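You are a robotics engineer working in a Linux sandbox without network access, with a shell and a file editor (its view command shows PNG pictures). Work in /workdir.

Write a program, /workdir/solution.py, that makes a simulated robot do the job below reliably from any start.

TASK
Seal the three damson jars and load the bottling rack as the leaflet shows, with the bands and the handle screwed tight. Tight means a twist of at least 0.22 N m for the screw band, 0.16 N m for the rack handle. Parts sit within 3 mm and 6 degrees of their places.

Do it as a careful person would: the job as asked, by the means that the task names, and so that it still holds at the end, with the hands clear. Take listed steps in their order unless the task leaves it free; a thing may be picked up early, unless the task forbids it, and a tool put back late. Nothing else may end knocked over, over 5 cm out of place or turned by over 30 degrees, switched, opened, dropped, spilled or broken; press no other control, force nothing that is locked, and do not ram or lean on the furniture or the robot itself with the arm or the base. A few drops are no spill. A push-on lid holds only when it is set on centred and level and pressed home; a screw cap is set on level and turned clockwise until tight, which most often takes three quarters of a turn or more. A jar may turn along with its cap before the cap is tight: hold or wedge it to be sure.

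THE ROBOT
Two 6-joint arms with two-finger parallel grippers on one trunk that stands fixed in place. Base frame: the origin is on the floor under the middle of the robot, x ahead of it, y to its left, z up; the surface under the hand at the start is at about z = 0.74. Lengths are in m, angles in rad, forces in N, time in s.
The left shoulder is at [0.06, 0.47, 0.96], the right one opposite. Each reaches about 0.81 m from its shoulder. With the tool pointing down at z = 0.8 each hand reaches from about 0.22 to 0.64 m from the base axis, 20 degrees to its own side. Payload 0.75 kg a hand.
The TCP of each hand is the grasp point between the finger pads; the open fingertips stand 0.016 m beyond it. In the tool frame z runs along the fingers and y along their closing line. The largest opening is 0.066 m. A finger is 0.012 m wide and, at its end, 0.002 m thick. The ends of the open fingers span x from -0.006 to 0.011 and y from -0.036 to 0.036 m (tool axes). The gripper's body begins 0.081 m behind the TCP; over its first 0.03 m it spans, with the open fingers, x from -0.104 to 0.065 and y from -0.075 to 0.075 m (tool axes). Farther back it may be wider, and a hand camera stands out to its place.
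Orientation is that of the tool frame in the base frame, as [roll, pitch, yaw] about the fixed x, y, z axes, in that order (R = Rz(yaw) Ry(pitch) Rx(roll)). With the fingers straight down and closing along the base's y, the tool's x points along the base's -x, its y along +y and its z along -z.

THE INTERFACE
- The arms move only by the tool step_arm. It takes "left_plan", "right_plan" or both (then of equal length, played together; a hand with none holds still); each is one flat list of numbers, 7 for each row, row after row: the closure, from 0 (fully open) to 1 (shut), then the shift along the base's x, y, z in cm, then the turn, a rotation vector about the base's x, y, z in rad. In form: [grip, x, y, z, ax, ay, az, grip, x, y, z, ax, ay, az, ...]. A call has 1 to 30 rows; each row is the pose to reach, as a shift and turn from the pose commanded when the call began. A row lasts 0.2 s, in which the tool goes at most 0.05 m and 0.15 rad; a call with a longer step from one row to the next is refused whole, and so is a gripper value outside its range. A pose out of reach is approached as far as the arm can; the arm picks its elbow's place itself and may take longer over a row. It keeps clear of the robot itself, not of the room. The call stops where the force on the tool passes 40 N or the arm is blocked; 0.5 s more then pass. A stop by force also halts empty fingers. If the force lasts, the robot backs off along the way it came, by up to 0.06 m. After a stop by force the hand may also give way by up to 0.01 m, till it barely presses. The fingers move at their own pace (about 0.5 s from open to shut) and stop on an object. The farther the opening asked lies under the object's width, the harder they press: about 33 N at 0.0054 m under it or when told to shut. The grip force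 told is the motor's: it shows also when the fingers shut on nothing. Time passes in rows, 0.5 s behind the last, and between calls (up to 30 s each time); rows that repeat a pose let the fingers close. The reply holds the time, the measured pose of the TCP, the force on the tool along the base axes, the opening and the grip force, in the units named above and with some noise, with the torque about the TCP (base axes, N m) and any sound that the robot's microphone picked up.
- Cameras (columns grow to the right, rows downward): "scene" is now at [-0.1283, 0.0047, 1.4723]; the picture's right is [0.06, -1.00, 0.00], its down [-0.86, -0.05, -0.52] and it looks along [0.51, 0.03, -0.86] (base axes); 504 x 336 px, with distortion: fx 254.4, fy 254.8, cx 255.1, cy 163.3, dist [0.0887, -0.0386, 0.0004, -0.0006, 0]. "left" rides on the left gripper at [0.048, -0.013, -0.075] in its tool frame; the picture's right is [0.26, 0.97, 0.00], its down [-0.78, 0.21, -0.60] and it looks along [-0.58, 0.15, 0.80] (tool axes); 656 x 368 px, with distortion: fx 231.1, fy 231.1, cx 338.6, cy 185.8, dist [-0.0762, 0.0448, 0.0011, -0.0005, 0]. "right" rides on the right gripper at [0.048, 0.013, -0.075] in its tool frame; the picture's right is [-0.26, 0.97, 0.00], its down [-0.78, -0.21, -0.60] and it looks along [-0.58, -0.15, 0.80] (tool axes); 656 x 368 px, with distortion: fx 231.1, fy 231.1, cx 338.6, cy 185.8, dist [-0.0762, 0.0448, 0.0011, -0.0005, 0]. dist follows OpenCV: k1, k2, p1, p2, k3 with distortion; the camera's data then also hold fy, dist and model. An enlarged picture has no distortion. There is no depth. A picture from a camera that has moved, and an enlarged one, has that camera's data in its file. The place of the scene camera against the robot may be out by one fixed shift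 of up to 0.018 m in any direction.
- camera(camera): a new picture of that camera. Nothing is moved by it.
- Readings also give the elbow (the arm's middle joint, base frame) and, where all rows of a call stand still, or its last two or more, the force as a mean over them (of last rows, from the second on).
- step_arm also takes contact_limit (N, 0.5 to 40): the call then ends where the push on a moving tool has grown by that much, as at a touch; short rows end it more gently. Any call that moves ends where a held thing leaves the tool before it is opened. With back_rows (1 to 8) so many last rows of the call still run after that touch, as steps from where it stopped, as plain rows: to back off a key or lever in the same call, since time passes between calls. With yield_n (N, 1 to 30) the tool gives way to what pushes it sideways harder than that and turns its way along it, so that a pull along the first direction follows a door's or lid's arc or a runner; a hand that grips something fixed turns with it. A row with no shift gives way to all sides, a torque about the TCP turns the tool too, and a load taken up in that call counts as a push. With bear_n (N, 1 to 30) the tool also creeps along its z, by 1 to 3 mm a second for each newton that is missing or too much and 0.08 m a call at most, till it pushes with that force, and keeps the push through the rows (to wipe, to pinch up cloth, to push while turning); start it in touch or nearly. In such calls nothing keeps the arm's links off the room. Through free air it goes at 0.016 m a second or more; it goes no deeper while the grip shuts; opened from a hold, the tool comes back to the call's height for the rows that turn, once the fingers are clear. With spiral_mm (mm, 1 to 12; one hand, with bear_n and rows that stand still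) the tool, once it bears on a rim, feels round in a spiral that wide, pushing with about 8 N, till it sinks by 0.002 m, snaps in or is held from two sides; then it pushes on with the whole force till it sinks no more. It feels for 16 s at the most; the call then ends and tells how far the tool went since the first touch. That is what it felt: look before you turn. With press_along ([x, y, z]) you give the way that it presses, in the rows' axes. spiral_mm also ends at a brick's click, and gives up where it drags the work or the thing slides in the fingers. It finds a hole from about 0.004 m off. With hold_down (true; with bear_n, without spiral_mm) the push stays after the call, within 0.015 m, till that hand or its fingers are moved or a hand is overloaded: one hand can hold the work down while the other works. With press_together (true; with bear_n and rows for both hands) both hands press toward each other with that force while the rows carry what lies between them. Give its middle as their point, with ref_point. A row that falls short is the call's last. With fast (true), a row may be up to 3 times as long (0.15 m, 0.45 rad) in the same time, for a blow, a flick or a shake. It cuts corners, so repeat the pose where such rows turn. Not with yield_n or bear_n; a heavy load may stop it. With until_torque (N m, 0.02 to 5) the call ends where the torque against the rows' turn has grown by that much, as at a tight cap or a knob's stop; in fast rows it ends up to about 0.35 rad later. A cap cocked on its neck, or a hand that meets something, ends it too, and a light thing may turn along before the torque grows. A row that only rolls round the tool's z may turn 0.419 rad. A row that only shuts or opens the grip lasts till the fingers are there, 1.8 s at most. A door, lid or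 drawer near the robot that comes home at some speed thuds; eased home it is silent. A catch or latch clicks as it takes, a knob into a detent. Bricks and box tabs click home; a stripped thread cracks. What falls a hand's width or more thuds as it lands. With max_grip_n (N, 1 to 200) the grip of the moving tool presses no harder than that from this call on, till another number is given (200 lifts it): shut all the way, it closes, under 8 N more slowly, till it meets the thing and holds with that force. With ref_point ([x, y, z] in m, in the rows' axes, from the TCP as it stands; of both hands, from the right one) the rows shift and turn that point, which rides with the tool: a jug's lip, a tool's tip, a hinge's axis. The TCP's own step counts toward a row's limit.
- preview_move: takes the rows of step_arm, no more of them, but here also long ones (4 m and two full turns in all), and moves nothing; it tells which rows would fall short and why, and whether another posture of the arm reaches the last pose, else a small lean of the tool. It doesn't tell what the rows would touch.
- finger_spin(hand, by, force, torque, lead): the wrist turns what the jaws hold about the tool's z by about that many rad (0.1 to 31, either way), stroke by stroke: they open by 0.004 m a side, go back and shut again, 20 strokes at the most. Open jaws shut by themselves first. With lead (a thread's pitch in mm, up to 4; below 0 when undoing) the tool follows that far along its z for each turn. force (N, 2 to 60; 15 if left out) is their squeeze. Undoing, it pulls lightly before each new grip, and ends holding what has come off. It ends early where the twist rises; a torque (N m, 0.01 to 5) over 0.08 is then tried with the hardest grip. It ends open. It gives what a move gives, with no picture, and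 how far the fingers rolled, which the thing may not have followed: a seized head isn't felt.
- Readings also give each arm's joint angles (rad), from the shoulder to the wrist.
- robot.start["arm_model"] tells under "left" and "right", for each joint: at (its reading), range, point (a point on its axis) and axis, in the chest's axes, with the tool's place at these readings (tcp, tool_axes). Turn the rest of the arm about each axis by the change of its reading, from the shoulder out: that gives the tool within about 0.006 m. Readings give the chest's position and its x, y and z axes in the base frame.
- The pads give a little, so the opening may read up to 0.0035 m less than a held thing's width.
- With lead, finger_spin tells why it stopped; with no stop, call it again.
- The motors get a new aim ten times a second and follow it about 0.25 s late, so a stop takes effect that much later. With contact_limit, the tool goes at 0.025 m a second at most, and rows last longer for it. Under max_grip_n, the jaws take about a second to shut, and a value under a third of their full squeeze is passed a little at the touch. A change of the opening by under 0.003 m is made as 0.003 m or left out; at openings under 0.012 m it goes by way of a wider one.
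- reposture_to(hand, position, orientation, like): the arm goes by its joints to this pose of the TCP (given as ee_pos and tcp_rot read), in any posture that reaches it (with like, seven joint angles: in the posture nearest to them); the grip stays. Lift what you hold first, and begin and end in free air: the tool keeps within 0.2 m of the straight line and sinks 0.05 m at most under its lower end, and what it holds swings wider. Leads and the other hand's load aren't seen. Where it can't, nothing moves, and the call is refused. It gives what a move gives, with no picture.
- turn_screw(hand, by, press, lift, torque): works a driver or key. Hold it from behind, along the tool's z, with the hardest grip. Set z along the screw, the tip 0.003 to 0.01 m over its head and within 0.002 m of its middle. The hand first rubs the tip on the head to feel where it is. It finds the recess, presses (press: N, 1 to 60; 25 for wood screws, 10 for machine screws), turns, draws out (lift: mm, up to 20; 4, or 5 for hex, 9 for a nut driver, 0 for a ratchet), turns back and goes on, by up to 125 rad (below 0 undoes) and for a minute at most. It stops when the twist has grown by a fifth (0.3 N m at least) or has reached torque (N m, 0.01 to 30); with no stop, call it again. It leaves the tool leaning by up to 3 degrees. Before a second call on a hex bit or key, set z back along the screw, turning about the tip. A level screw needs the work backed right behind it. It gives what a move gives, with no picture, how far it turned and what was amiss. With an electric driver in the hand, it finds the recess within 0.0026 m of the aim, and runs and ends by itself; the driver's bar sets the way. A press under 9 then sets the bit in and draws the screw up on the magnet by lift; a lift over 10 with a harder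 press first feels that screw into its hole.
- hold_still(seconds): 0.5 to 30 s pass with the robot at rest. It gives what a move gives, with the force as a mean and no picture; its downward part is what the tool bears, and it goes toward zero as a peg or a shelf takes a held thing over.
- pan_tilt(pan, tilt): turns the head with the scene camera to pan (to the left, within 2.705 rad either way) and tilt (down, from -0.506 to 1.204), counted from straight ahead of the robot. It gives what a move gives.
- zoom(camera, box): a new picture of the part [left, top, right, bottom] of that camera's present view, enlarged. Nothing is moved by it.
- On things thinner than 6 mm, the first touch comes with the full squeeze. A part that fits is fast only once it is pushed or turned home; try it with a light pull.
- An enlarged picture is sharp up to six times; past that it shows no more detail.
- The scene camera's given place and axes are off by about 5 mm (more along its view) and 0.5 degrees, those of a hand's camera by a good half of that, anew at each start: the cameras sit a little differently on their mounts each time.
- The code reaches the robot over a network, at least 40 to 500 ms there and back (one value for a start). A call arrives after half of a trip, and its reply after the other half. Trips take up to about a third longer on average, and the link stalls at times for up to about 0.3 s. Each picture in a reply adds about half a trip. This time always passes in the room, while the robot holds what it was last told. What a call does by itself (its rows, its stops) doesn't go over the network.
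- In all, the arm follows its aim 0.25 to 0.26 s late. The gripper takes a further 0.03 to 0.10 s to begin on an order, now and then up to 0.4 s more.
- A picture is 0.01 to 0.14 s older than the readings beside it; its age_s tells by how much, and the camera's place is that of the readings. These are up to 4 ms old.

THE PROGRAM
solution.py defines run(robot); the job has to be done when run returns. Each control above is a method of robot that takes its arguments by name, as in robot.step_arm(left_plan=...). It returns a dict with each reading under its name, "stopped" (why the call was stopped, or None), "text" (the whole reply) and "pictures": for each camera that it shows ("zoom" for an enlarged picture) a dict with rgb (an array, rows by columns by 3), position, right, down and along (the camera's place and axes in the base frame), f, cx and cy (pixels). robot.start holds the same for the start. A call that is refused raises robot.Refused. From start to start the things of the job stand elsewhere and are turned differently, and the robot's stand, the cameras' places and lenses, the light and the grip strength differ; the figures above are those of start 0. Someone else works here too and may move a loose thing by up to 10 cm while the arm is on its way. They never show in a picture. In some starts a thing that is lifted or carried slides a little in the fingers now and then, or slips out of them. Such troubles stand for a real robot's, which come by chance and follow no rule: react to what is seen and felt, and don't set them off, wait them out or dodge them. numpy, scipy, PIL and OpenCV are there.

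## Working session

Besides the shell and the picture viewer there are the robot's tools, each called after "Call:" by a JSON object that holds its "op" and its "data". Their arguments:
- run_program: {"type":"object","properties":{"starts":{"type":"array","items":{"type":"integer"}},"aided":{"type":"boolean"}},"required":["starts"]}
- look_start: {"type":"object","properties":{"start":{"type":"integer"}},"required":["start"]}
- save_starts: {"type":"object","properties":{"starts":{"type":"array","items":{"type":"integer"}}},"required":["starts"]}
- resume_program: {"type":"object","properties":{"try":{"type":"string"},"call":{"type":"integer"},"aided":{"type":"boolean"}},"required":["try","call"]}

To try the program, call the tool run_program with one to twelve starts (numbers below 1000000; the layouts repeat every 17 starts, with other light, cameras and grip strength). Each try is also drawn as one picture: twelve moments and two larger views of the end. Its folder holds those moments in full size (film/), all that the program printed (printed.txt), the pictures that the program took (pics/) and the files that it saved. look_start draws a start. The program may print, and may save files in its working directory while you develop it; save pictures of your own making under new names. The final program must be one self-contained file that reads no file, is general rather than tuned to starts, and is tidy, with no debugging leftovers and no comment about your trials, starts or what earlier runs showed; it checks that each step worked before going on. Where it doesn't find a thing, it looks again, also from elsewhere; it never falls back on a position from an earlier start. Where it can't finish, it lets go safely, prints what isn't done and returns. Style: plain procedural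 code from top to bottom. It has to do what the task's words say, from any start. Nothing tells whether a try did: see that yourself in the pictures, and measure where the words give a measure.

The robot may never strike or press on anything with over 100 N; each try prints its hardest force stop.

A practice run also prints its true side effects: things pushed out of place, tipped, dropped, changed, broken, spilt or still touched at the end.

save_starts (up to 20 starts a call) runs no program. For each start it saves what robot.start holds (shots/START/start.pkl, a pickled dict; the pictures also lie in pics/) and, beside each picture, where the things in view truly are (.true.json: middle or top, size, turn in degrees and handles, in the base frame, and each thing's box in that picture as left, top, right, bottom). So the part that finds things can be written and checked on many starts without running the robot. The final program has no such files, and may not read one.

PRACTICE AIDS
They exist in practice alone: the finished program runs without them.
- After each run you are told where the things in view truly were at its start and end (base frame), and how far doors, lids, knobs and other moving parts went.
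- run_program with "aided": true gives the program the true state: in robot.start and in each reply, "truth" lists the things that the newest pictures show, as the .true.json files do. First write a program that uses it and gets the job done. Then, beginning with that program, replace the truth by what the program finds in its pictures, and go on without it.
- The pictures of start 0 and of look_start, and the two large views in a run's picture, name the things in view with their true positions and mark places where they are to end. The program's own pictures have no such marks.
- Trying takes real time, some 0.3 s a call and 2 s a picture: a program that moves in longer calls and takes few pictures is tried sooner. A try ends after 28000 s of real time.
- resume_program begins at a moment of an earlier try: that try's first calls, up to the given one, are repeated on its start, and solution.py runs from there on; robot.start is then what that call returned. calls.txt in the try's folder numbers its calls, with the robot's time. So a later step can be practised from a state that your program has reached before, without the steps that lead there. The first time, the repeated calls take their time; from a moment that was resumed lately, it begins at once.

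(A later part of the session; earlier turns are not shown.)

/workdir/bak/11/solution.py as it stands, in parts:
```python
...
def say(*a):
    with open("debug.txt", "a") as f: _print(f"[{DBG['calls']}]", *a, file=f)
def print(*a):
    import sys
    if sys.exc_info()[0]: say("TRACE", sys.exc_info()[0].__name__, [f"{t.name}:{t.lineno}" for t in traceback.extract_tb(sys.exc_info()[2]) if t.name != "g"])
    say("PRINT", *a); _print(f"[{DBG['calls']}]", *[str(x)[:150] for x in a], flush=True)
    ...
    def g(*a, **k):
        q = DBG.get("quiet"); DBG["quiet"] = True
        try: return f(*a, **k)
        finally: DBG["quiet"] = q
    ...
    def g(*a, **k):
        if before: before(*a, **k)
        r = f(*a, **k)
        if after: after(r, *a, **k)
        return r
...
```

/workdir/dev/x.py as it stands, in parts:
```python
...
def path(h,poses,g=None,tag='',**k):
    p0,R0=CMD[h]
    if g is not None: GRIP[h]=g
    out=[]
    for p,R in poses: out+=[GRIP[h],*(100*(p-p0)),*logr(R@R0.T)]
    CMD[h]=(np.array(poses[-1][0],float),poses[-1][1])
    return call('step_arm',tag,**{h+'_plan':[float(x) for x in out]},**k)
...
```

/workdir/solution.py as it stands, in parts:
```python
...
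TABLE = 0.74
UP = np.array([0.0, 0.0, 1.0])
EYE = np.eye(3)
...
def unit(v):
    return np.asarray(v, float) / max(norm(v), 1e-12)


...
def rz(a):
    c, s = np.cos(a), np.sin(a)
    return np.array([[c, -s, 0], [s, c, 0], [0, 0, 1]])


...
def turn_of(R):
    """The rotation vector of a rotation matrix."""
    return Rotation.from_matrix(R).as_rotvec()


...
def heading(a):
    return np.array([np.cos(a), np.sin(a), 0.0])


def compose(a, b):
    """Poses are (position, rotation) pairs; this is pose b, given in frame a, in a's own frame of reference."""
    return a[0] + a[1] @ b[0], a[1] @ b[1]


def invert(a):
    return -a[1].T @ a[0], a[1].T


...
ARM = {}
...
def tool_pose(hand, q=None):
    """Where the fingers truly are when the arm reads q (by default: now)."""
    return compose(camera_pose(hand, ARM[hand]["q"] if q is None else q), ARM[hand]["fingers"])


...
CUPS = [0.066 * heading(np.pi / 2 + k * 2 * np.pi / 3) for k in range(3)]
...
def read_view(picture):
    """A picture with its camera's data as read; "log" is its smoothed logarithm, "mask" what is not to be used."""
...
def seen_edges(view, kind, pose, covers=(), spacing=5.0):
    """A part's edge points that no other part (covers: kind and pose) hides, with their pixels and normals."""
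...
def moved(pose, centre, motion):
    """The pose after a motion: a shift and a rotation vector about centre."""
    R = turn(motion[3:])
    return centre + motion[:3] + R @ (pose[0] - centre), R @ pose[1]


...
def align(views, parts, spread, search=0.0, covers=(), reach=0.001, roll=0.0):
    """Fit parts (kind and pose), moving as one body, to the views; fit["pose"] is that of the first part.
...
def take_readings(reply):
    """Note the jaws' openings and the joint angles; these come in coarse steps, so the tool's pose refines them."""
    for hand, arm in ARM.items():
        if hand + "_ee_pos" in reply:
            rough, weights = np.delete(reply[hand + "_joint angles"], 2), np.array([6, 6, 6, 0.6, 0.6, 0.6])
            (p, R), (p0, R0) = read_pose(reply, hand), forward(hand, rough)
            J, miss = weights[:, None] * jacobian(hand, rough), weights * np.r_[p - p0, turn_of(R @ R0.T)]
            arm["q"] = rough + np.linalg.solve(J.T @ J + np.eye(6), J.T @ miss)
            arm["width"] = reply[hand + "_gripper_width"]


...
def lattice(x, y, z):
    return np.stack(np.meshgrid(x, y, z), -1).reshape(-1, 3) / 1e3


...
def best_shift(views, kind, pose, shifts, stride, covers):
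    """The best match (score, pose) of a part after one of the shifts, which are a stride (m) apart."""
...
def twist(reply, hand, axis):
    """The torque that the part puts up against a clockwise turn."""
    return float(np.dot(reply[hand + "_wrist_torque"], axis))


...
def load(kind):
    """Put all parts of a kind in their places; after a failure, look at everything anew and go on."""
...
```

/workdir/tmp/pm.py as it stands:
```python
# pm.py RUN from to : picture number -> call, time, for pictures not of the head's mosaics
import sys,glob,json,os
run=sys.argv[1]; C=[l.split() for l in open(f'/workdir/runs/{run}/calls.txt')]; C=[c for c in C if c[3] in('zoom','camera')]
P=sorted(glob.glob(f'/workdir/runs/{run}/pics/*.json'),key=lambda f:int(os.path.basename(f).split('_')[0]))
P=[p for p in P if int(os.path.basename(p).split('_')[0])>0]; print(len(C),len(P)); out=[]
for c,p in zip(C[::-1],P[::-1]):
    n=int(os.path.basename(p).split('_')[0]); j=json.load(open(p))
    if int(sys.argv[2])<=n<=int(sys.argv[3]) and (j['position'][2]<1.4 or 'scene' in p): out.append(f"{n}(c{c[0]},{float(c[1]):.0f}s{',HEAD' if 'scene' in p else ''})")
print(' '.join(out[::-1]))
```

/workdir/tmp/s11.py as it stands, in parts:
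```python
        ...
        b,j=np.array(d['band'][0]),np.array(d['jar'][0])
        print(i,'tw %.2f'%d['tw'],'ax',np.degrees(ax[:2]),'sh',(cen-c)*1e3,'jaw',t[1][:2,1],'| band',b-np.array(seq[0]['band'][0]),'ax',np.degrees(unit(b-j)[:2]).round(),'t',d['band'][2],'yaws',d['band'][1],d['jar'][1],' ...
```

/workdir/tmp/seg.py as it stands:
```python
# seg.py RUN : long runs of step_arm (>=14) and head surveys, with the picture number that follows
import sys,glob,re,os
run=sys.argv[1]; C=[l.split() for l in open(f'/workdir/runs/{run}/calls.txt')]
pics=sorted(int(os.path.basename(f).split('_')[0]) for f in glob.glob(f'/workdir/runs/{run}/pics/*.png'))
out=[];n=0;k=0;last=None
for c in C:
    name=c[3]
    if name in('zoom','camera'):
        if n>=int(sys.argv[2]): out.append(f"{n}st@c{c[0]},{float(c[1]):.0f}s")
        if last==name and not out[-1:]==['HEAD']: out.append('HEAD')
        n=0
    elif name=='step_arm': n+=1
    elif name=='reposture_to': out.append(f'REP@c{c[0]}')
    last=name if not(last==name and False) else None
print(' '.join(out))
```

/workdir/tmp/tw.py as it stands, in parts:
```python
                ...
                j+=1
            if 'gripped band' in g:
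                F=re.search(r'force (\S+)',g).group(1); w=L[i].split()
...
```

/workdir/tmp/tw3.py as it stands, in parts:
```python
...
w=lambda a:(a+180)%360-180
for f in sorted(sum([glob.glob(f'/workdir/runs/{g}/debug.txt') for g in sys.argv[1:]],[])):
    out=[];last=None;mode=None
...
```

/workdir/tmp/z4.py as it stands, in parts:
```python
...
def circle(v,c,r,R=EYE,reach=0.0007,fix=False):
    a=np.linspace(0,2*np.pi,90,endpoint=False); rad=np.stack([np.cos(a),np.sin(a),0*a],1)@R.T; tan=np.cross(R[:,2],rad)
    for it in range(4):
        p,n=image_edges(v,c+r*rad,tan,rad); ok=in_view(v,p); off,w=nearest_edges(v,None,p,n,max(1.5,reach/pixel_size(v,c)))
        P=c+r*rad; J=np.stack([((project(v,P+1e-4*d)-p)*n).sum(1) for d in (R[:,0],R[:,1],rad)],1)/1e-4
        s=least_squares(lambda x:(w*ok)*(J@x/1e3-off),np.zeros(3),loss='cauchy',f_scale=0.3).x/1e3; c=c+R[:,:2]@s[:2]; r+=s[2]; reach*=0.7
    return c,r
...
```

```bash
cd /workdir && sed -n 44,330p src/c_vision.py; sed -n 1,50p src/f_look.py; sed -n 160,225p src/g_find.py
```

```text
    """Which of the points lie behind one of the tubes, seen from eye (all in the tubes' frame)."""
    ray, out = points - eye, np.zeros(len(points), bool)
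    a = ray[:, 0] ** 2 + ray[:, 1] ** 2 + 1e-18
    dz = np.where(np.abs(ray[:, 2]) < 1e-9, 1e-9, ray[:, 2])
    for x, y, r_in, r_out, z0, z1, _ in tubes:
        ox, oy = eye[0] - x, eye[1] - y
        b, c = ray[:, 0] * ox + ray[:, 1] * oy, ox * ox + oy * oy
        t0, t1 = (z0 + slack - eye[2]) / dz, (z1 - slack - eye[2]) / dz
        square = b * b - a * (c - (r_out - slack) ** 2)
        root = np.sqrt(np.maximum(square, 0))
        enter = np.maximum(np.maximum(np.minimum(t0, t1), 0), (-b - root) / a)
        leave = np.minimum(np.minimum(np.maximum(t0, t1), 1), (-b + root) / a)
        hit = (square > 0) & (enter < leave)
        if r_in > 0:
            square = b * b - a * (c - (r_in + slack) ** 2)
            root = np.sqrt(np.maximum(square, 0))
            hit &= ~((square > 0) & ((-b - root) / a <= enter) & ((-b + root) / a >= leave))
        out |= hit
    return out


def outline(kind, pose, eye, step):
    """Points on the part's visible edges, a step apart, with their tangents and outward directions."""
    eye, layers = pose[1].T @ (eye - pose[0]), {}
    for x, y, r_in, r_out, z0, z1, edges in SHAPE[kind]:
        found = layers.setdefault("g" in edges, [np.zeros((0, 9))])
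        for mark, r, z, cap, wall in (("t", r_out, z1, 1, 1), ("b", r_out, z0, -1, 1),
                                      ("T", r_in, z1, 1, -1), ("B", r_in, z0, -1, -1)):
            if mark in edges:
                a = np.linspace(0, 2 * np.pi, max(8, int(2 * np.pi * r / step)), endpoint=False)
                radial = np.stack([np.cos(a), np.sin(a), 0 * a], 1)
                P = [x, y, z] + r * radial
                rim = np.hstack([P, radial[:, [1, 0, 2]] * [-1, 1, 0], wall * radial + cap * UP])
                if kind in TINT:
                    rim = rim[cap * (eye[2] - z) * wall * ((eye - P) * radial).sum(1) < 0]
                found.append(rim)
        off = np.hypot(eye[0] - x, eye[1] - y)
        if "w" in edges and off > r_out:
            n = max(1, int((z1 - z0) / step))
            heights = np.outer(z0 + (z1 - z0) * (np.arange(n) + 0.5) / n, UP)
            for sign in (-1, 1):
                radial = heading(np.arctan2(eye[1] - y, eye[0] - x) + sign * np.arccos(r_out / off))
                found.append(np.hstack([[x, y, 0] + r_out * radial + heights, np.tile(np.r_[UP, radial], (n, 1))]))
    layers = {glass: np.vstack(found) for glass, found in layers.items()}
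    found = [P[~hidden(eye, P[:, :3], SHAPE[kind] if glass else opaque(kind))] for glass, P in layers.items()]
    for r, z, start, end, sign in JAR_ARCS if kind == "jar" else ():
        a = np.arange(np.radians(start), np.radians(end), 700 * step / r) + 350 * step / r
        a = np.arctan2(eye[1], eye[0]) + np.r_[a, -a]
        radial = np.stack([np.cos(a), np.sin(a), 0 * a], 1)
        found.append(np.hstack([(r * radial + z * UP) / 1e3, radial[:, [1, 0, 2]] * [-1, 1, 0], sign * radial]))
    found = np.vstack(found)
    return pose[0] + found[:, :3] @ pose[1].T, found[:, 3:6] @ pose[1].T, found[:, 6:] @ pose[1].T


# ---------------------------------------------------------------- pictures

def project(view, points):
    X = (np.asarray(points) - view["pose"][0]) @ view["pose"][1]
    depth = np.maximum(X[..., 2], 1e-3)
    x, y = X[..., 0] / depth, X[..., 1] / depth
    if view["dist"] is not None:
        k1, k2, p1, p2, k3 = view["dist"]
        r2 = np.minimum(x * x + y * y, 4.0)
        k = 1 + r2 * (k1 + r2 * (k2 + r2 * k3))
        x, y = x * k + 2 * p1 * x * y + p2 * (r2 + 2 * x * x), y * k + p1 * (r2 + 2 * y * y) + 2 * p2 * x * y
    return np.stack([view["cx"] + view["fx"] * x, view["cy"] + view["fy"] * y], -1)


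def read_view(picture):
    """A picture with its camera's data as read; "log" is its smoothed logarithm, "mask" what is not to be used."""
    u, _, vt = np.linalg.svd(np.stack([picture["right"], picture["down"], picture["along"]], 1))
    rgb = np.asarray(picture["rgb"])
    return {"rgb": rgb, "log": cv2.GaussianBlur(np.log(rgb.astype(np.float32) + 20), (0, 0), 0.8),
            "pose": (np.array(picture["position"], float), u @ vt), "mask": np.zeros(rgb.shape[:2], bool),
            "fx": picture["f"], "fy": picture.get("fy", picture["f"]), "cx": picture["cx"], "cy": picture["cy"],
            "dist": picture.get("dist")}


def in_view(view, pixels, border=3):
    rows, cols = view["mask"].shape
    u, v = pixels[..., 0], pixels[..., 1]
    inside = (u > border) & (u < cols - 1 - border) & (v > border) & (v < rows - 1 - border)
    inside[inside] = ~view["mask"][v[inside].astype(int), u[inside].astype(int)]
    return inside


def pixel_size(view, point):
    """The length in m that one pixel covers at a point."""
    return max(0.03, (point - view["pose"][0]) @ view["pose"][1][:, 2]) / view["fx"]


def sample(image, pixels):
    pixels = pixels.astype(np.float32)
    return cv2.remap(image, pixels[..., 0], pixels[..., 1], cv2.INTER_LINEAR, borderMode=cv2.BORDER_REPLICATE)


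def image_edges(view, P, tangent, outward):
    """Pixels of edge points, and the edges' outward normals in the picture."""
    p = project(view, P)
    along = project(view, P + 1e-4 * tangent) - p
    n = along[:, ::-1] * [1, -1] / (np.linalg.norm(along, axis=1)[:, None] + 1e-12)
    n *= np.where(((project(view, P + 1e-4 * outward) - p) * n).sum(1) < 0, -1, 1)[:, None]
    return p, n


def seen_edges(view, kind, pose, covers=(), spacing=5.0):
    """A part's edge points that no other part (covers: kind and pose) hides, with their pixels and normals."""
    eye = view["pose"][0]
    P, tangent, outward = outline(kind, pose, eye, max(spacing * pixel_size(view, pose[0]), 0.0008))
    keep = (P - eye) @ view["pose"][1][:, 2] > 0.02
    for other, (p, R) in covers:
        keep &= ~hidden(R.T @ (eye - p), (P - p) @ R, opaque(other), -0.0003)
    return (P[keep],) + image_edges(view, P[keep], tangent[keep], outward[keep])


def nearest_edges(view, tint, p, n, reach):
    """For each pixel, the offset along its normal to the best edge within about reach pixels, and that edge's weight."""
    step = max(0.5, reach / 6)
    s = np.arange(-np.ceil(2 * reach / step) - 2, np.ceil(2 * reach / step) + 2.5) * step
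    line = p[:, None] + s[:, None] * n[:, None]
    side = (n[:, ::-1] * [1, -1])[:, None]
    profile = sum(sample(view["log"], line + k * side) for k in (-1.2, 0, 1.2)) / 3
    rise = (profile[:, 2:] - profile[:, :-2]) / min(2 * step, 2.5)
    g = np.linalg.norm(rise, axis=2) if tint is None else np.maximum(-rise @ tint, 0) * 1.5
    peaks = (g[:, 1:-1] > g[:, :-2]) & (g[:, 1:-1] >= g[:, 2:])
    score = np.sqrt(np.minimum(g[:, 1:-1], 0.3)) * peaks * np.exp(-0.5 * (s[2:-2] / reach) ** 2)
    i, rows = score.argmax(1) + 1, np.arange(len(g))
    a, b, c = g[rows, i - 1], g[rows, i], g[rows, i + 1]
    real = score.max(1) > 0
    offset = s[i + 1] + step * 0.5 * (a - c) / np.minimum(a - 2 * b + c, -1e-9) * real
    return offset, np.clip((b - 0.012) / 0.05, 0, 1) * real


def edge_field(view, tint, blur):
    """Two images that tell each pixel's edge direction, weighted by how distinct the edge is."""
    key = (None if tint is None else tuple(tint), round(blur, 1))
    if key not in view:
        for old in [old for old in view if isinstance(old, tuple)][:-3]:
            del view[old]
        image = view["log"] if tint is None else (view["log"] @ tint.astype(np.float32))[..., None]
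        gy, gx = np.gradient(image, axis=(0, 1))
        xx, yy, xy = (gx * gx).sum(2), (gy * gy).sum(2), (gx * gy).sum(2)
        if tint is None:
            shading = sum(np.square(cv2.GaussianBlur(g, (0, 0), 3)).sum(2) for g in (gx, gy))
            field = np.dstack([xx - yy, 2 * xy]) / (xx + yy + 3 * shading + 0.04 ** 2)[..., None]
        else:
            field = -np.dstack([gx, gy]) / np.sqrt(xx + yy + 0.08 ** 2)[..., None]
        field[view["mask"]] = 0
        field[[0, -1]] = field[:, [0, -1]] = 0
        view[key] = cv2.GaussianBlur(field.astype(np.float32), (0, 0), blur)
    return view[key]


def edge_match(view, tint, pixels, n, blur):
    """How well edges with normals n lie on the picture's edges, summed, for each row of their pixels."""
    if tint is None:
        n = np.stack([n[:, 0] ** 2 - n[:, 1] ** 2, 2 * n[:, 0] * n[:, 1]], 1)
    return np.einsum("spk,pk->s", sample(edge_field(view, tint, blur), pixels), n)


def moved(pose, centre, motion):
    """The pose after a motion: a shift and a rotation vector about centre."""
    R = turn(motion[3:])
    return centre + motion[:3] + R @ (pose[0] - centre), R @ pose[1]


def match_shifts(view, parts, shifts, stride, covers, spacing=8.0):
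    """How well the parts' edges lie on the picture's after each of the shifts, which are a stride (pixels) apart."""
    score, count = np.zeros(len(shifts)), 1
    for i, (kind, pose) in enumerate(parts):
        P, p, n = seen_edges(view, kind, pose, list(covers) + parts[:i] + parts[i + 1:], spacing)
        if len(p):
            flow = (project(view, P + 1e-3 * EYE[:, None]) - p).reshape(3, -1) / 1e-3
            score += edge_match(view, TINT.get(kind), p + (shifts @ flow).reshape(len(shifts), -1, 2), n, 0.6 * stride)
            count += len(p)
    return score / count


def slide(view, parts, centre, spread, motion, reach, depth, covers, rolls):
    """Search a grid around motion, reach across the line of sight and depth along it, for the best matches of edges."""
    size, eye, now = pixel_size(view, centre), view["pose"][0], centre + motion[:3]
    stride = max(0.7, reach / size / 11)
    steps = np.arange(-np.ceil(reach / size / stride), np.ceil(reach / size / stride) + 1) * stride
    ray, freedom = unit(now - eye), np.diag(np.square(spread[:3]))
    to_pixels = (project(view, now + 1e-3 * EYE) - project(view, now)).T / 1e-3
    across = freedom @ to_pixels.T @ np.linalg.inv(to_pixels @ freedom @ to_pixels.T)
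    depths = np.linspace(-depth, depth, 5) if depth > 2 * stride * size else [0.0]
    grid = np.stack(np.meshgrid(steps, steps, depths), -1).reshape(-1, 3) @ np.vstack([across.T, ray])
    peaks = []
    for roll in rolls:
        trial = np.r_[motion[:3], turn_of(turn(roll * (UP if spread[3] < spread[5] else ray)) @ turn(motion[3:]))]
        score = match_shifts(view, [(kind, moved(pose, centre, trial)) for kind, pose in parts], grid, stride, covers)
        score *= np.exp(-0.01 * np.square((motion[:3] + grid) / spread[:3]).sum(1))
        for _ in range(3):
            i = score.argmax()
            peaks.append((score[i], trial + np.r_[grid[i], 0, 0, 0]))
            apart = grid - grid[i]
            score[np.linalg.norm(apart - 0.8 * np.outer(apart @ ray, ray), axis=1) < 2.2 * stride * size] = -1
    peaks.sort(key=lambda peak: -peak[0])
    return [motion for score, motion in peaks[:4] if score >= min(0.7 * peaks[0][0], peaks[0][0])]


def refine(edges_at, centre, spread, motion, reach):
    """Least squares for the motion that lays edges on the pictures'.

    edges_at(motion) lists (view, tint, points, pixels, normals); spread is the prior's (3 m, 3 rad); reach is in m.
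    """
    prior, motion = np.diag(1 / np.square(spread)), np.array(motion, float)
    fit = {"motion": motion, "good": 0.0, "count": 0, "info": 0 * prior}
    for wide in list(reach * 0.75 ** np.arange(max(2, int(np.log(reach / 0.0002) / 0.29)))) + [0]:
        rows = []
        for view, tint, P, p, n in edges_at(motion):
            keep = in_view(view, p)
            if keep.any():
                P, p, n, size = P[keep], p[keep], n[keep], pixel_size(view, centre)
                floor = max(1.0, 0.0003 / size)
                width = max(floor, wide / size)
                offset, weight = nearest_edges(view, tint, p, n, width)
                J = np.stack([((project(view, P + 1e-4 * d) - p) * n).sum(1) for d in EYE], 1) / 1e-4
                J = np.hstack([J, np.cross(P - centre - motion[:3], J)])
                rows.append(np.column_stack([J / width, offset / width, weight, np.full(len(P), width / floor)]))
        if not rows:
            return fit
        rows = np.vstack(rows)
        J, offset, weight, step = rows[:, :6], rows[:, 6], rows[:, 7], np.zeros(6)
        trust = min(1.0, 60 / len(rows)) / 0.4 ** 2
        for _ in range(4):
            w = trust * weight / (1 + ((offset - J @ step) / 0.5) ** 2)
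            info = (J * w[:, None]).T @ J
            step = np.linalg.solve(info + prior, J.T @ (w * offset) - prior @ motion)
        motion = np.r_[motion[:3] + step[:3], turn_of(turn(step[3:]) @ turn(motion[3:]))]
        good = float(np.mean((np.abs(offset - J @ step) * rows[:, 8] < 0.9) * np.minimum(1, 2 * weight)))
        fit = {"motion": motion, "good": good, "count": len(rows), "info": info}
    return fit


def align(views, parts, spread, search=0.0, covers=(), reach=0.001, roll=0.0):
    """Fit parts (kind and pose), moving as one body, to the views; fit["pose"] is that of the first part.

    They may be off by search (m) and roll (rad) as a whole, and after that their edges by reach (m).
    """
    centre = middle(*parts[0])

    def edges_at(motion):
        now = [(k, moved(pose, centre, motion)) for k, pose in parts]
        return [(view, TINT.get(k)) + seen_edges(view, k, pose, list(covers) + now[:i] + now[i + 1:])
                for view in views for i, (k, pose) in enumerate(now)]

    starts, spread, rolls = [np.zeros(6)], np.array(spread), np.linspace(-roll, roll, 5 if roll else 1)
    if search:
        depth = min(0.016, 2 / norm(unit(centre - views[0]["pose"][0]) / spread[:3]))
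        starts = [slide(views[0], parts, centre, spread, rough, 0.3 * search, 0.6 * depth, covers, 0.3 * rolls)[0]
                  for rough in slide(views[0], parts, centre, spread, starts[0], search, depth, covers, rolls)]
    fit = max((refine(edges_at, centre, spread, start, max(reach, search / 25)) for start in starts),
              key=lambda fit: fit["good"] * fit["count"] ** 0.3 - 0.02 * norm(fit["motion"] / spread) ** 2)
    fit["pose"], fit["centre"] = moved(parts[0][1], centre, fit["motion"]), centre + fit["motion"][:3]
    return fit


# ---------------------------------------------------------------- looking with the hands' cameras

SIGHT = unit([-0.25, 0.0, 0.97])  # a line of sight, in the tool's axes, that passes well clear of the fingers


def hand_view(hand, points=None):
    """A picture from a hand's camera, enlarged to the points if any, with the camera's true pose and the fingers masked."""
    arm = ARM[hand]
    if points is None:
        view = read_view(order("camera", camera=hand)["pictures"][hand])
    else:
        box = zoom_box(dict(arm["lens"], pose=camera_pose(hand, arm["q"])), points)
        view = read_view(order("zoom", camera=hand, box=box)["pictures"]["zoom"])
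    q = inverse(hand, compose(view["pose"], invert(arm["mount"])))
    arm["q"] = view["q"] = q if q is not None and np.abs(q - arm["q"]).max() < 0.05 else arm["q"]
    view.update(pose=camera_pose(hand, view["q"]), tool=tool_pose(hand, view["q"]), hand=hand)
    mask_fingers(view, arm["width"])
    return view


def zoom_box(lens, points):
    """The part of a camera's picture, of the same proportions, that holds the points."""
    whole = np.array(lens["rgb"].shape[1::-1], float)
    pixels = np.clip(project(lens, points), 0, whole)
    half = whole / 2 * np.clip((np.ptp(pixels, axis=0) / whole).max(), 0.2, 1)
    centre = np.clip((pixels.min(0) + pixels.max(0)) / 2, half, whole - half)
    return np.r_[centre - half, centre + half].round().tolist()


def surroundings(kind, pose, margin):
    """Points around a part, a margin away from it."""
    points = carried(pose, part_spheres(kind))[:, :3]
    return np.vstack([points + margin * d for d in np.vstack([EYE, -EYE])])


def mask_fingers(view, width):
    mask = np.zeros(view["mask"].shape, np.uint8)
    p, R = view["tool"]
    for side in (-1, 1):
        for near, far in ((0, 15), (15, 30), (30, 44), (44, 52), (52, 64), (64, 75)):
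            corners = np.array(finger_section(near, width, side) + finger_section(far, width, side))
            corners[:, 0] *= np.where(corners[:, 2] < -0.03, 1.15, 1)
            pixels = np.clip(project(view, p + corners @ R.T), -4000, 4000).astype(np.int32)
            cv2.fillConvexPoly(mask, cv2.convexHull(pixels), 1)
    rim = int(0.006 * view["fx"]) + 2
    view["mask"] = cv2.dilate(mask, np.ones((2 * rim + 1, 2 * rim + 1), np.uint8)) > 0


    return places


def attitudes(kind):
    """The turns of a part that are worth trying."""
    if kind == "rack":
        return [rz(a) for a in np.radians(np.arange(0, 120, 8))]
    step = np.radians(30 if kind == "ring" else 10)
    return [rz(a) @ ry(tilt) for tilt in np.radians(TILTS.get(kind, (0,)))
            for a in np.linspace(0, 2 * np.pi, max(1, round(2 * np.pi * np.sin(tilt) ** 0.5 / step - 0.2)), endpoint=False)]


def resting(kind, R):
    """The height of a part's foot when it rests on the table, turned by R."""
    return TABLE - min(z * R[2, 2] - r * norm(R[:2, 2]) for _, _, _, r, z0, z1, _ in SHAPE[kind] for z in (z0, z1))


def best_shift(views, kind, pose, shifts, stride, covers):
    """The best match (score, pose) of a part after one of the shifts, which are a stride (m) apart."""
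    score = 0
    for view in views:
        pixels = max(1.0, stride / pixel_size(view, middle(kind, pose)))
        score += match_shifts(view, [(kind, pose)], shifts, float(f"{pixels:.1g}"), covers, 1.3 * max(pixels, 3.0))
    return score.max() / len(views), shifted(pose, shifts[score.argmax()])


def hunt(views, kind, place, reach, lifts, covers):
    """Try a part in all attitudes round a place, this high (mm) over resting; gives the matches, the best first."""
    steps, found = np.linspace(-1e3 * reach, 1e3 * reach, 19), []
    shifts, ray = lattice(steps, steps, lifts), unit(place - views[0]["pose"][0])
    for R in attitudes(kind):
        clue = R[:, 2] * CLUE[kind][0] / 1e3
        foot = place + ray * (resting(kind, R) + clue[2] - place[2]) / ray[2] - clue
        score, pose = best_shift(views, kind, (foot, R), shifts, reach / 9, covers)
        found.append((score * (0.4 + norm(cross(ray, R[:, 2])) if kind == "thermometer" else 1), pose))
    return sorted(found, key=lambda match: -match[0])


def polish(views, kind, pose, reach, sway, covers):
    """Fit a part that may be off by reach (m) and may lean by sway (rad) in any direction."""
    while reach > 0.0012:
        steps, leans = np.linspace(-1e3 * reach, 1e3 * reach, 9), np.linspace(-1e3 * sway, 1e3 * sway, 5)
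        poses = [moved(pose, middle(kind, pose), np.r_[0, 0, 0, pose[1] @ lean]) for lean in lattice(leans, leans, 0)]
        pose = max((best_shift(views, kind, pose, lattice(steps, steps, steps), reach / 4, covers) for pose in poses),
                   key=lambda match: match[0])[1]
        reach, sway = 0.5 * reach, 0.5 * sway
    return align(views, [(kind, pose)], [0.003] * 3 + [0.05] * 3, 0.0, covers)


def quality(views, kind, fit, covers):
    """How convincing a fit is: the share of its edges that are found, less for the wrong colours inside them."""
    shares = []
    for view in views:
        inside = silhouette(view, [(kind, fit["pose"])]) & ~view["mask"]
        if kind in colours(view):
            inside &= ~silhouette(view, covers)
            shares.append(colours(view)[kind][inside].sum() / (inside.sum() + 1) / (0.2 if kind in ("ring", "handle") else 0.4))
        else:
            shares.append(1.25 - 2 * sum(colour[inside].sum() for colour in colours(view).values()) / (inside.sum() + 1))
    axis = fit["pose"][1][:, 2]
    if kind == "ring":
        face_on = max(abs(unit(fit["centre"] - view["pose"][0]) @ axis) for view in views)
        shares = np.minimum(shares, min(face_on / 0.3, 0.9 + 0.1 * axis[2] ** 8))
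    return fit["good"] * min(1.0, np.mean(shares), fit["count"] / 40)
```

```bash
cd /workdir && cat > tmp/ob.py <<'E'
# ob.py RUN x y ids : fit rack and the band nearest (x,y) in plain-run pictures; band pose in the rack's frame
import sys,glob,json
src=open('/workdir/bak/15/solution.py').read(); exec(src)
np.set_printoptions(precision=1,suppress=True)
run=sys.argv[1]; rk=[float(a) for a in sys.argv[2].split(',')]; pl=int(sys.argv[3]); T=[]
for i in sys.argv[4].split(','):
    f=glob.glob(f'/workdir/runs/{run}/pics/{int(i):03d}_*.png')[0]; j=json.load(open(f[:-4]+'.json')); j['rgb']=cv2.imread(f)[...,::-1].copy()
    v=read_view(j); g=j['rgb'].astype(int); v['mask']=cv2.dilate(((g.max(2)<62)&(np.ptp(g,axis=2)<14)).astype(np.uint8),np.ones((7,7)))>0
    best=None
    for dy in (-.08,0,.08):
        r=align([v],[('rack',(np.r_[rk[:2],TABLE],rz(np.radians(rk[2])+dy)))],[.015,.015,.008,.05,.05,.05],.025,(),.002)
        if best is None or r['good']>best['good']: best=r
    R=best['pose']; seat=compose(R,(CUPS[pl]+(0.004+.084+.0028-.0062-.0048)*UP,EYE))
    ms=[]
    for t in (0,.15,.3,.42):
        for a in np.arange(16 if t else 1)*np.pi/8:
            p=moved(seat,seat[0]-.07*UP,np.r_[.016*t*UP,t*heading(a)])
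            ms.append(best_shift([v],'band',p,lattice(*3*[np.linspace(-8,8,9)]),.002,()))
    ms.sort(key=lambda m:-m[0]); F=[align([v],[('band',m[1])],[.003]*3+[.08]*3,.003,(),.001) for m in ms[:5]]
    b=max(F,key=lambda f:f['good']); rel=compose(invert(seat),b['pose'])
    print(i,'rack %.2f'%best['good'],R[0]*1e3,np.degrees(turn_of(R[1])),'band %.2f'%b['good'],rel[0]*1e3,'axis',np.degrees(rel[1][:2,2]))
    im=cv2.imread(f)
    for k,p in (('rack',R),('band',b['pose'])):
        for q in seen_edges(v,k,p)[1]: cv2.circle(im,tuple(int(x) for x in np.clip(q,-9,2000)),1,(0,0,255) if k=='rack' else (255,0,0),-1)
    T.append(cv2.resize(im,(520,292)))
T+=[0*T[0]]*(-len(T)%3); cv2.imwrite('/workdir/tmp/a.png',np.vstack([np.hstack(T[i:i+3]) for i in range(0,len(T),3)]))
E
python3 -c "
exec(open('/workdir/bak/15/solution.py').read()); print([rz(np.radians(-98))@c for c in CUPS])"; python3 tmp/ob.py 049_start220 0.34,0.075,-96 1 921,924,938,941,952,969,984,987,901
```

```text
[array([ 0.06535769, -0.00918542,  0.        ]), array([-0.02472404,  0.06119413,  0.        ]), array([-0.04063366, -0.05200871,  0.        ])]
921 rack 0.45 [338.4  69.6 736.2] [ -0.4   1.2 -97. ] band 0.74 [17.6 18.   4.9] axis [14.9 15.4]
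924 rack 0.35 [333.7  72.1 734.9] [ -0.   -1.1 -96.5] band 1.00 [17.8 20.9  6.7] axis [18.3 17.1]
938 rack 0.41 [328.9  70.  722.7] [ -0.1  -3.4 -90.8] band 1.00 [-0.9 17.8 15.6] axis [1.3 2.4]
941 rack 0.60 [336.9  70.9 735.5] [ -0.5  -0.8 -97.1] band 1.00 [ 0.7 -0.1  0.8] axis [1.  1.7]
952 rack 0.50 [337.2  71.7 736.2] [ -1.1  -0.5 -96.7] band 0.88 [ 0.8 -0.7 -0.3] axis [ 0.3 -0.2]
969 rack 0.56 [337.1  71.3 735.6] [ -0.3  -0.7 -97.2] band 0.95 [ 0.4 -0.2  0.4] axis [-0.2 -0.4]
984 rack 0.53 [336.9  71.6 735.6] [ -0.5  -0.6 -97. ] band 0.92 [0.5 0.1 0.2] axis [-0.3 -0.3]
987 rack 0.52 [335.8  69.6 735.8] [ -0.7  -0.8 -97.9] band 1.00 [-0.3 -0.2  0.3] axis [ 1.8 -0.6]
901 rack 0.57 [335.6  71.8 736.3] [ -0.5  -1.6 -97.2] band 0.96 [18.8 19.5  6.1] axis [17.8 17.8]
```

```bash
cd /workdir && for r in 043_start204 047_start213 047_start212; do python3 tmp/seg.py $r 24; done; for r in runs/04[379]_*; do echo -n "$(basename $r): "; python3 tmp/seg.py $(basename $r) 27 | tr ' ' '\n' | grep st@ | sed 's/@.*//' | tr '\n' ' '; echo; done
```

```text
REP@c1 REP@c2 HEAD 50st@c566,1078s REP@c624 39st@c628,1190s HEAD 27st@c929,1732s HEAD
REP@c1 REP@c2 HEAD REP@c895 HEAD 24st@c990,2071s 31st@c1067,2233s HEAD 28st@c1146,2398s 28st@c1366,2855s HEAD
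REP@c1 REP@c2 HEAD REP@c297 HEAD REP@c387 HEAD 26st@c509,1026s 25st@c846,1680s HEAD 29st@c913,1806s HEAD 27st@c1104,2197s HEAD
043_start204: 50st 39st 27st 
043_start205: 34st 30st 29st 
043_start206: 50st 29st 
043_start207: 29st 
043_start208: 
043_start209: 47st 32st 27st 
043_start210: 43st 
043_start218: 
047_start211: 28st 41st 
047_start212: 29st 27st 
047_start213: 31st 28st 28st 
047_start214: 27st 42st 
047_start215: 28st 
047_start216: 34st 
047_start217: 
047_start219: 
049_start220: 43st 32st 37st 
049_start221: 38st 30st 
049_start222: 30st 
049_start223: 28st 
049_start224: 43st 
049_start225: 
049_start226: 36st 
049_start234: 27st 32st 
```

```bash
cd /workdir && sed -n 868,897p runs/047_start213/calls.txt | awk '{printf "%s:%.0f:%s ",$1,$2,substr($4,1,2)}'; echo; sed -n 585,626p runs/043_start204/calls.txt | awk '{printf "%s:%.0f:%s ",$1,$2,substr($4,1,2)}'; echo; python3 tmp/pm.py 047_start213 930 1010; cat runs/047_start213/printed.txt
```

```text
868:1832:st 869:1835:st 870:1839:st 871:1842:st 872:1842:zo 873:1844:st 874:1844:zo 875:1847:st 876:1849:st 877:1852:st 878:1854:st 879:1856:st 880:1858:st 881:1860:st 882:1862:st 883:1864:st 884:1867:st 885:1869:st 886:1871:st 887:1873:st 888:1876:st 889:1878:st 890:1881:st 891:1883:st 892:1885:st 893:1887:st 894:1889:st 895:1890:re 896:1892:st 897:1899:st 
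585:1110:zo 586:1112:st 587:1112:zo 588:1114:st 589:1115:st 590:1117:st 591:1119:st 592:1120:st 593:1122:st 594:1123:st 595:1125:st 596:1127:st 597:1128:st 598:1130:st 599:1132:st 600:1133:st 601:1135:st 602:1136:st 603:1138:st 604:1139:st 605:1141:st 606:1143:st 607:1144:st 608:1146:st 609:1148:st 610:1151:st 611:1154:st 612:1156:st 613:1158:st 614:1160:st 615:1163:st 616:1165:st 617:1167:st 618:1169:st 619:1172:st 620:1174:st 621:1175:st 622:1178:st 623:1179:st 624:1180:re 625:1182:st 626:1188:st 
297 297
930(c872,1842s) 932(c874,1844s) 958(c899,1900s,HEAD) 976(c917,1920s) 980(c921,1931s,HEAD) 997(c938,1947s) 1000(c941,1957s) 1002(c943,1965s) 1005(c946,1972s) 1007(c948,1974s)
Trying again: the lid is not where it was.
Trying again: the left arm was stopped: stopped in row 4 (left hand): the held thing left the tool; the commanded pose is now the measured one.
Trying again: the band is not where it was.
The rack is loaded. Twists felt (N m): handle 0.36, band 0.42, band 0.48, band 0.43.
```

```bash
cd /workdir && ls runs/04[0124]*/log.pkl | wc -l; cat > tmp/tw4.py <<'E'
# tw4.py GLOBS : drift of the band in the fingers during wedge tries
import sys,glob,re,pickle,os
exec(open('/workdir/bak/15/solution.py').read())
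rows=[]
for f in sorted(sum([glob.glob(f'/workdir/runs/{g}/debug.txt') for g in sys.argv[1:]],[])):
    lp=f.replace('debug.txt','log.pkl')
    if not os.path.exists(lp): continue
    P=pickle.load(open(lp,'rb')); ARM.clear(); ARM.update(P['arm']); d=P['world'].get('d',np.zeros(3)); LOG={e['n']:e for e in P['log']}
    L=open(f).read().split('\n')
    for i,l in enumerate(L):
        if 'WRENCH' not in l: continue
        w=l.split(); hand=w[2]; T=[]; band=False
        for k in L[i+1:]:
            if 'TIGHT' in k or 'PRINT' in k: break
            band|='gripped band' in k
            m=re.search(r'\[(\d+)\] +twist (\S+) .*band:\[(\d+), (-?\d+), (\d+)\] y(\S+) t(\S+) jar:\[(\d+), (-?\d+), (\d+)\] y(\S+)',k)
            if m and band:
                v=[float(x) for x in m.groups()]; e=LOG[int(v[0])]; tool=tool_pose(hand,e['arm'][hand]['q'])
                b=np.array(v[2:5])/1e3+d; j=np.array(v[7:10])/1e3+d
                T.append(dict(tw=v[1],b=tool[1].T@(b-tool[0])*1e3,tilt=v[6],ax=tool[1].T@unit(b-j),lean=tool[1].T@unit((b-j)*[1,1,0]),F=tool[1].T@e['r'][hand+'_wrist_force'],M=tool[1].T@e['r'][hand+'_wrist_torque'],w=e['r'][hand+'_gripper_width'],tool=tool,jy=v[10],by=v[5]))
        if T: rows.append((f.split('/')[-2].replace('_start','_'),hand,w[3],T))
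pickle.dump(rows,open('/workdir/tmp/tw4.pkl','wb'))
for n,h,lean,T in rows:
    x=np.array([t['b'][0] for t in T]); z=np.array([t['b'][2] for t in T])
    if np.ptp(x)>3.5 or len(T)>24: print(n,h[0],lean,'n',len(T),'x',np.round(x[::3]).astype(int),'z',np.round(z[[0,-1]]).astype(int),'tilt',T[-1]['tilt'],'w %.1f'%(1e3*min(t['w'] for t in T)))
print(len(rows))
E
python3 tmp/tw4.py '04[0124]_*' '039*'
```

```text
30
039_155 l 0 n 25 x [3 2 3 2 2 2 3 2 2] z [13 11] tilt 15.0 w 57.7
039_156 l 24 n 11 x [3 3 1 0] z [11 11] tilt 11.0 w 58.0
039_156 l 12 n 35 x [3 2 2 2 2 2 2 1 2 2 2 2] z [13 12] tilt 17.0 w 57.7
040_170 l 0 n 35 x [1 1 0 1 0 1 0 0 0 0 0 2] z [13  9] tilt 17.0 w 57.8
040_174 l 0 n 13 x [ 2  1  1  0 -3] z [13 12] tilt 12.0 w 57.8
040_176 l 0 n 35 x [2 2 1 1 1 2 2 2 1 1 2 1] z [13 12] tilt 17.0 w 57.7
041_192 l 0 n 22 x [ 3  3  1 -2 -3 -4 -4 -5] z [11  8] tilt 17.0 w 57.7
041_194 l 0 n 36 x [ 1  2  1  1  1  1  0  1  1  0 -1 -2] z [11 10] tilt 13.0 w 57.6
041_198 l 0 n 16 x [ 2  2  2  2  0 -3] z [12 10] tilt 12.0 w 57.7
041_203 l 0 n 28 x [3 3 2 2 3 3 3 3 2 3] z [13 10] tilt 14.0 w 58.3
042_187 l 0 n 12 x [ 1  1  0 -1] z [12 11] tilt 11.0 w 58.0
042_190 l 24 n 11 x [ 4  3  1 -1] z [11 13] tilt 12.0 w 57.6
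042_193 l 0 n 13 x [ 1  2  0 -2 -3] z [13 12] tilt 13.0 w 57.8
042_196 l 24 n 18 x [5 5 5 5 3 0] z [11 12] tilt 12.0 w 57.8
042_199 r 0 n 25 x [3 3 3 3 3 3 3 1 2] z [13  8] tilt 15.0 w 57.7
044_0 l 24 n 30 x [ 2  1  0 -1  2  6  4  5  5  3] z [ 11 239] tilt 11.0 w 57.6
044_0 r 0 n 29 x [2 3 3 0 2 1 2 2 2 3] z [11 10] tilt 12.0 w 57.8
044_1 r 24 n 28 x [  3   2   3   3 -54   3   3   3   3   3] z [11 12] tilt 12.0 w 57.6
044_1 r 0 n 26 x [1 2 1 0 1 2 2 2 2] z [11 13] tilt 12.0 w 57.6
044_14 l 0 n 27 x [0 0 1 1 2 0 1 1 1] z [11 12] tilt 12.0 w 58.0
044_3 l 24 n 9 x [3 3 1] z [11  8] tilt 14.0 w 57.7
044_3 l 12 n 25 x [1 2 2 1 2 3 2 2 2] z [11 11] tilt 11.0 w 57.7
044_3 l 0 n 28 x [2 2 2 0 0 2 2 2 0 0] z [12  9] tilt 12.0 w 57.7
044_4 l 0 n 22 x [2 3 3 3 0 2 2 2] z [12 12] tilt 12.0 w 57.5
044_4 l 0 n 24 x [2 1 2 0 1 2 2 3] z [12 13] tilt 13.0 w 57.5
044_8 l 0 n 35 x [1 1 1 1 4 2 2 2 1 1 1 0] z [13 11] tilt 13.0 w 57.6
044_8 r 12 n 29 x [4 2 2 4 4 3 3 2 3 3] z [11 11] tilt 13.0 w 58.2
130
```

```bash
cd /workdir && cat > tmp/tw5.py <<'E'
import pickle,numpy as np
rows=pickle.load(open('/workdir/tmp/tw4.pkl','rb'))
rows=[r for r in rows if not r[0].startswith('044')]
for side in (-1,1):
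  for h in ('left','right'):
    R=[r for r in rows if np.sign(r[3][len(r[3])//2]['lean'][1])==side and r[1]==h]
    print('side',side,h,len(R),'x0',np.round(np.mean([r[3][0]['b'][0] for r in R]),1) if R else '','drift',sorted(round(r[3][-1]['b'][0]-r[3][0]['b'][0]) for r in R))
for n,h,lean,T in rows:
    x=np.array([t['b'][0] for t in T])
    if np.ptp(x)>4.4:
        print(n,h,lean); t0=T[0]['tool']
        f=lambda k,g:print('  ',k,' '.join('%4.0f'%g(t) for t in T[-16:]))
        f('tw',lambda t:100*t['tw']); f('x ',lambda t:t['b'][0]); f('ti',lambda t:t['tilt']); f('Mx',lambda t:100*t['M'][0]); f('My',lambda t:100*t['M'][1]); f('Fx',lambda t:t['F'][0]); f('Fy',lambda t:t['F'][1]); f('Fz',lambda t:t['F'][2]); f('hx',lambda t:1e3*(t['tool'][0]-t0[0])@t0[1][:,0]);
E
python3 tmp/tw5.py
```

```text
side -1 left 43 x0 2.2 drift [-8, -5, -5, -5, -5, -4, -3, -3, -3, -3, -3, -3, -2, -2, -2, -2, -2, -2, -2, -2, -2, -2, -1, -1, -1, -1, -1, -1, -1, -1, -1, -1, -1, 0, 0, 0, 0, 0, 0, 0, 0, 1, 1]
side -1 right 11 x0 1.8 drift [-1, -1, -1, -1, -1, -1, -1, 0, 0, 1, 1]
side 1 left 35 x0 1.8 drift [-3, -2, -1, -1, -1, -1, -1, 0, 0, 0, 0, 0, 0, 0, 0, 0, 0, 0, 0, 0, 0, 1, 1, 1, 1, 1, 1, 1, 1, 1, 1, 1, 2, 2, 3]
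side 1 right 7 x0 2.1 drift [0, 0, 0, 0, 1, 1, 2]
040_174 left 0
   tw    8    7    9   23   18   23   23   35   22   34   24   38   55
   x     2    2    2    1    2    1    1    1    0   -0   -1   -2   -3
   ti   10   11   11   11   11   12   12   11   12   12   12   12   12
   Mx   -2  -13  -17   -8   -5   -4   -3  -27    8   15  -21  -10   22
   My    9   12  -19   -3   -7   -7  -22    2    5    7  -16    3  -10
   Fx   -3   -2   -4   -5   -0   -1   -1   -1   -3   -2    1    1    1
   Fy    6    5    7    8    5    5    7    8   11   11    9   11   11
   Fz   -9   -6   -8   -8   -8   -7   -4   -7   -6   -6   -5   -5   -5
   hx    0   -0   -0    0    0    0    0    0    1    2    3    3    3
041_192 left 0
   tw   20   27   16   15   23   25   29   30   29    4    1    4   26   34   38   44
   x     1    0   -1   -2   -3   -3   -3   -3   -4   -4   -4   -4   -4   -4   -5   -5
   ti   11   11   11   11   11   11   11   12   12   13   15   16   16   16   16   17
   Mx   -7  -17   -4  -13   -4  -24  -33    9  -18  -43  -24  -31  -17  -11  -18   -8
   My  -15  -13    6    3    6   -9  -12  -12   -3  -11    9    5  -11    2   -4    4
   Fx   -0    1    0    2    2    2    3    2    4    4    2    2    3    3    3    3
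   Fy    9    5    9    7    8    6    5   12    9    7    5    4    7    5    7    7
   Fz   -2   -1   -2   -3   -2   -1   -0   -1   -1   -2   -3   -4   -5   -5   -4   -2
   hx    3    3    5    6    6    6    7    7    7    7    5    4    4    4    5    5
041_198 left 0
   tw   -3    6    7    9    9    1    8    7   12   23   34   39   30   31   32   48
   x     2    2    2    2    2    2    2    2    1    2    2    1    0   -0   -2   -3
   ti   10   10   11   11   11   12   12   12   12   12   12   12   12   12   12   12
   Mx  -12   19   10   14   24  -20   17   25   35   29   37  -16   21   31  -11  -10
   My  -28    1   -4    4   13   -6   15   19   25   -4   10  -24   -4   -2  -13  -10
   Fx    0   -5   -2   -3   -5   -1   -3   -3   -4   -3   -6    0   -1   -1    1    2
   Fy    3    6    4    5    6    4    6    7    9    7   11    5    8    9    7    7
   Fz   -2   -8   -7  -10   -9   -7   -8   -9  -10   -8   -8   -2   -3   -5   -5   -4
   hx    0    0    0    0    0    0    0    1    1    1    1    2    2    3    4    4
042_190 left 24
   tw    8   13    4   23   15    9   32    8   24   33   43
   x     4    4    3    3    2    2    1   -0   -1   -1   -2
   ti   12   12   12   12   12   11   12   12   11   12   12
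   Mx  -22  -14    4  -17  -15   -2  -34   24    9    3   -2
   My  -28    6    5  -21    3  -28  -15   12   -7  -10  -40
   Fx   -1   -3   -7   -6   -8   -7   -4   -7   -4   -5   -1
   Fy    1    2    4    5    6    7    5    7    6    7    3
   Fz   -5   -5   -4   -1   -1   -2   -2   -7   -2   -3   -1
   hx    0   -0   -1   -1   -0   -1    0    1    1    1    1
042_193 left 0
   tw    1    0    5    7    9   20   24   16   20    4   36   42   50
   x     1    1    2    2    1    1    0   -0   -1   -2   -3   -3   -3
   ti   10   11   11   11   12   12   12   12   12   13   13   13   13
   Mx  -19   -3  -31   -4   17  -38   18  -31  -31  -44   32   34   13
   My   -5    3  -14    8   14   -6    5   -4   -0   -3    6   -2   14
   Fx   -2   -2   -0   -1   -2   -1   -2   -1   -0    1    1    1    1
   Fy    4    6    0    6   11    4   13    5    5    2   12   14   12
   Fz   -5   -6   -4   -7   -7   -4   -7   -2   -2   -1   -6   -6   -4
   hx    0   -0    0    0    1    1    1    2    3    4    4    4    5
042_196 left 24
   tw   12   10   -4    8    2   13   12   31   30   33   25   17   30   35   33   69
   x     5    5    4    4    5    4    5    5    4    4    3    2    1    0    0   -0
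   ti   10   11   11   12   12   12   12   12   12   12   12   12   12   12   12   12
   Mx    9   -4   19   -2  -13  -11    7  -28  -15   -8  -13   11   -0   15   32  -22
   My  -14  -10   21  -22   -9    4   25  -11  -29    3   13   -1   -3   -6   -1  -37
   Fx   -5   -5   -7    0    1   -4   -3    0    1   -3   -1   -7   -4    0   -4    3
   Fy    3    3    5    0    1    5    5    0    1    4    3    9    7    3    8   -0
   Fz   -5   -5   -5   -7   -6   -6   -6   -5   -5   -4   -5   -5   -4   -5   -5   -3
   hx    0    0    1    0    1    1    2    1    2    2    3    2    3    3    3    3
```

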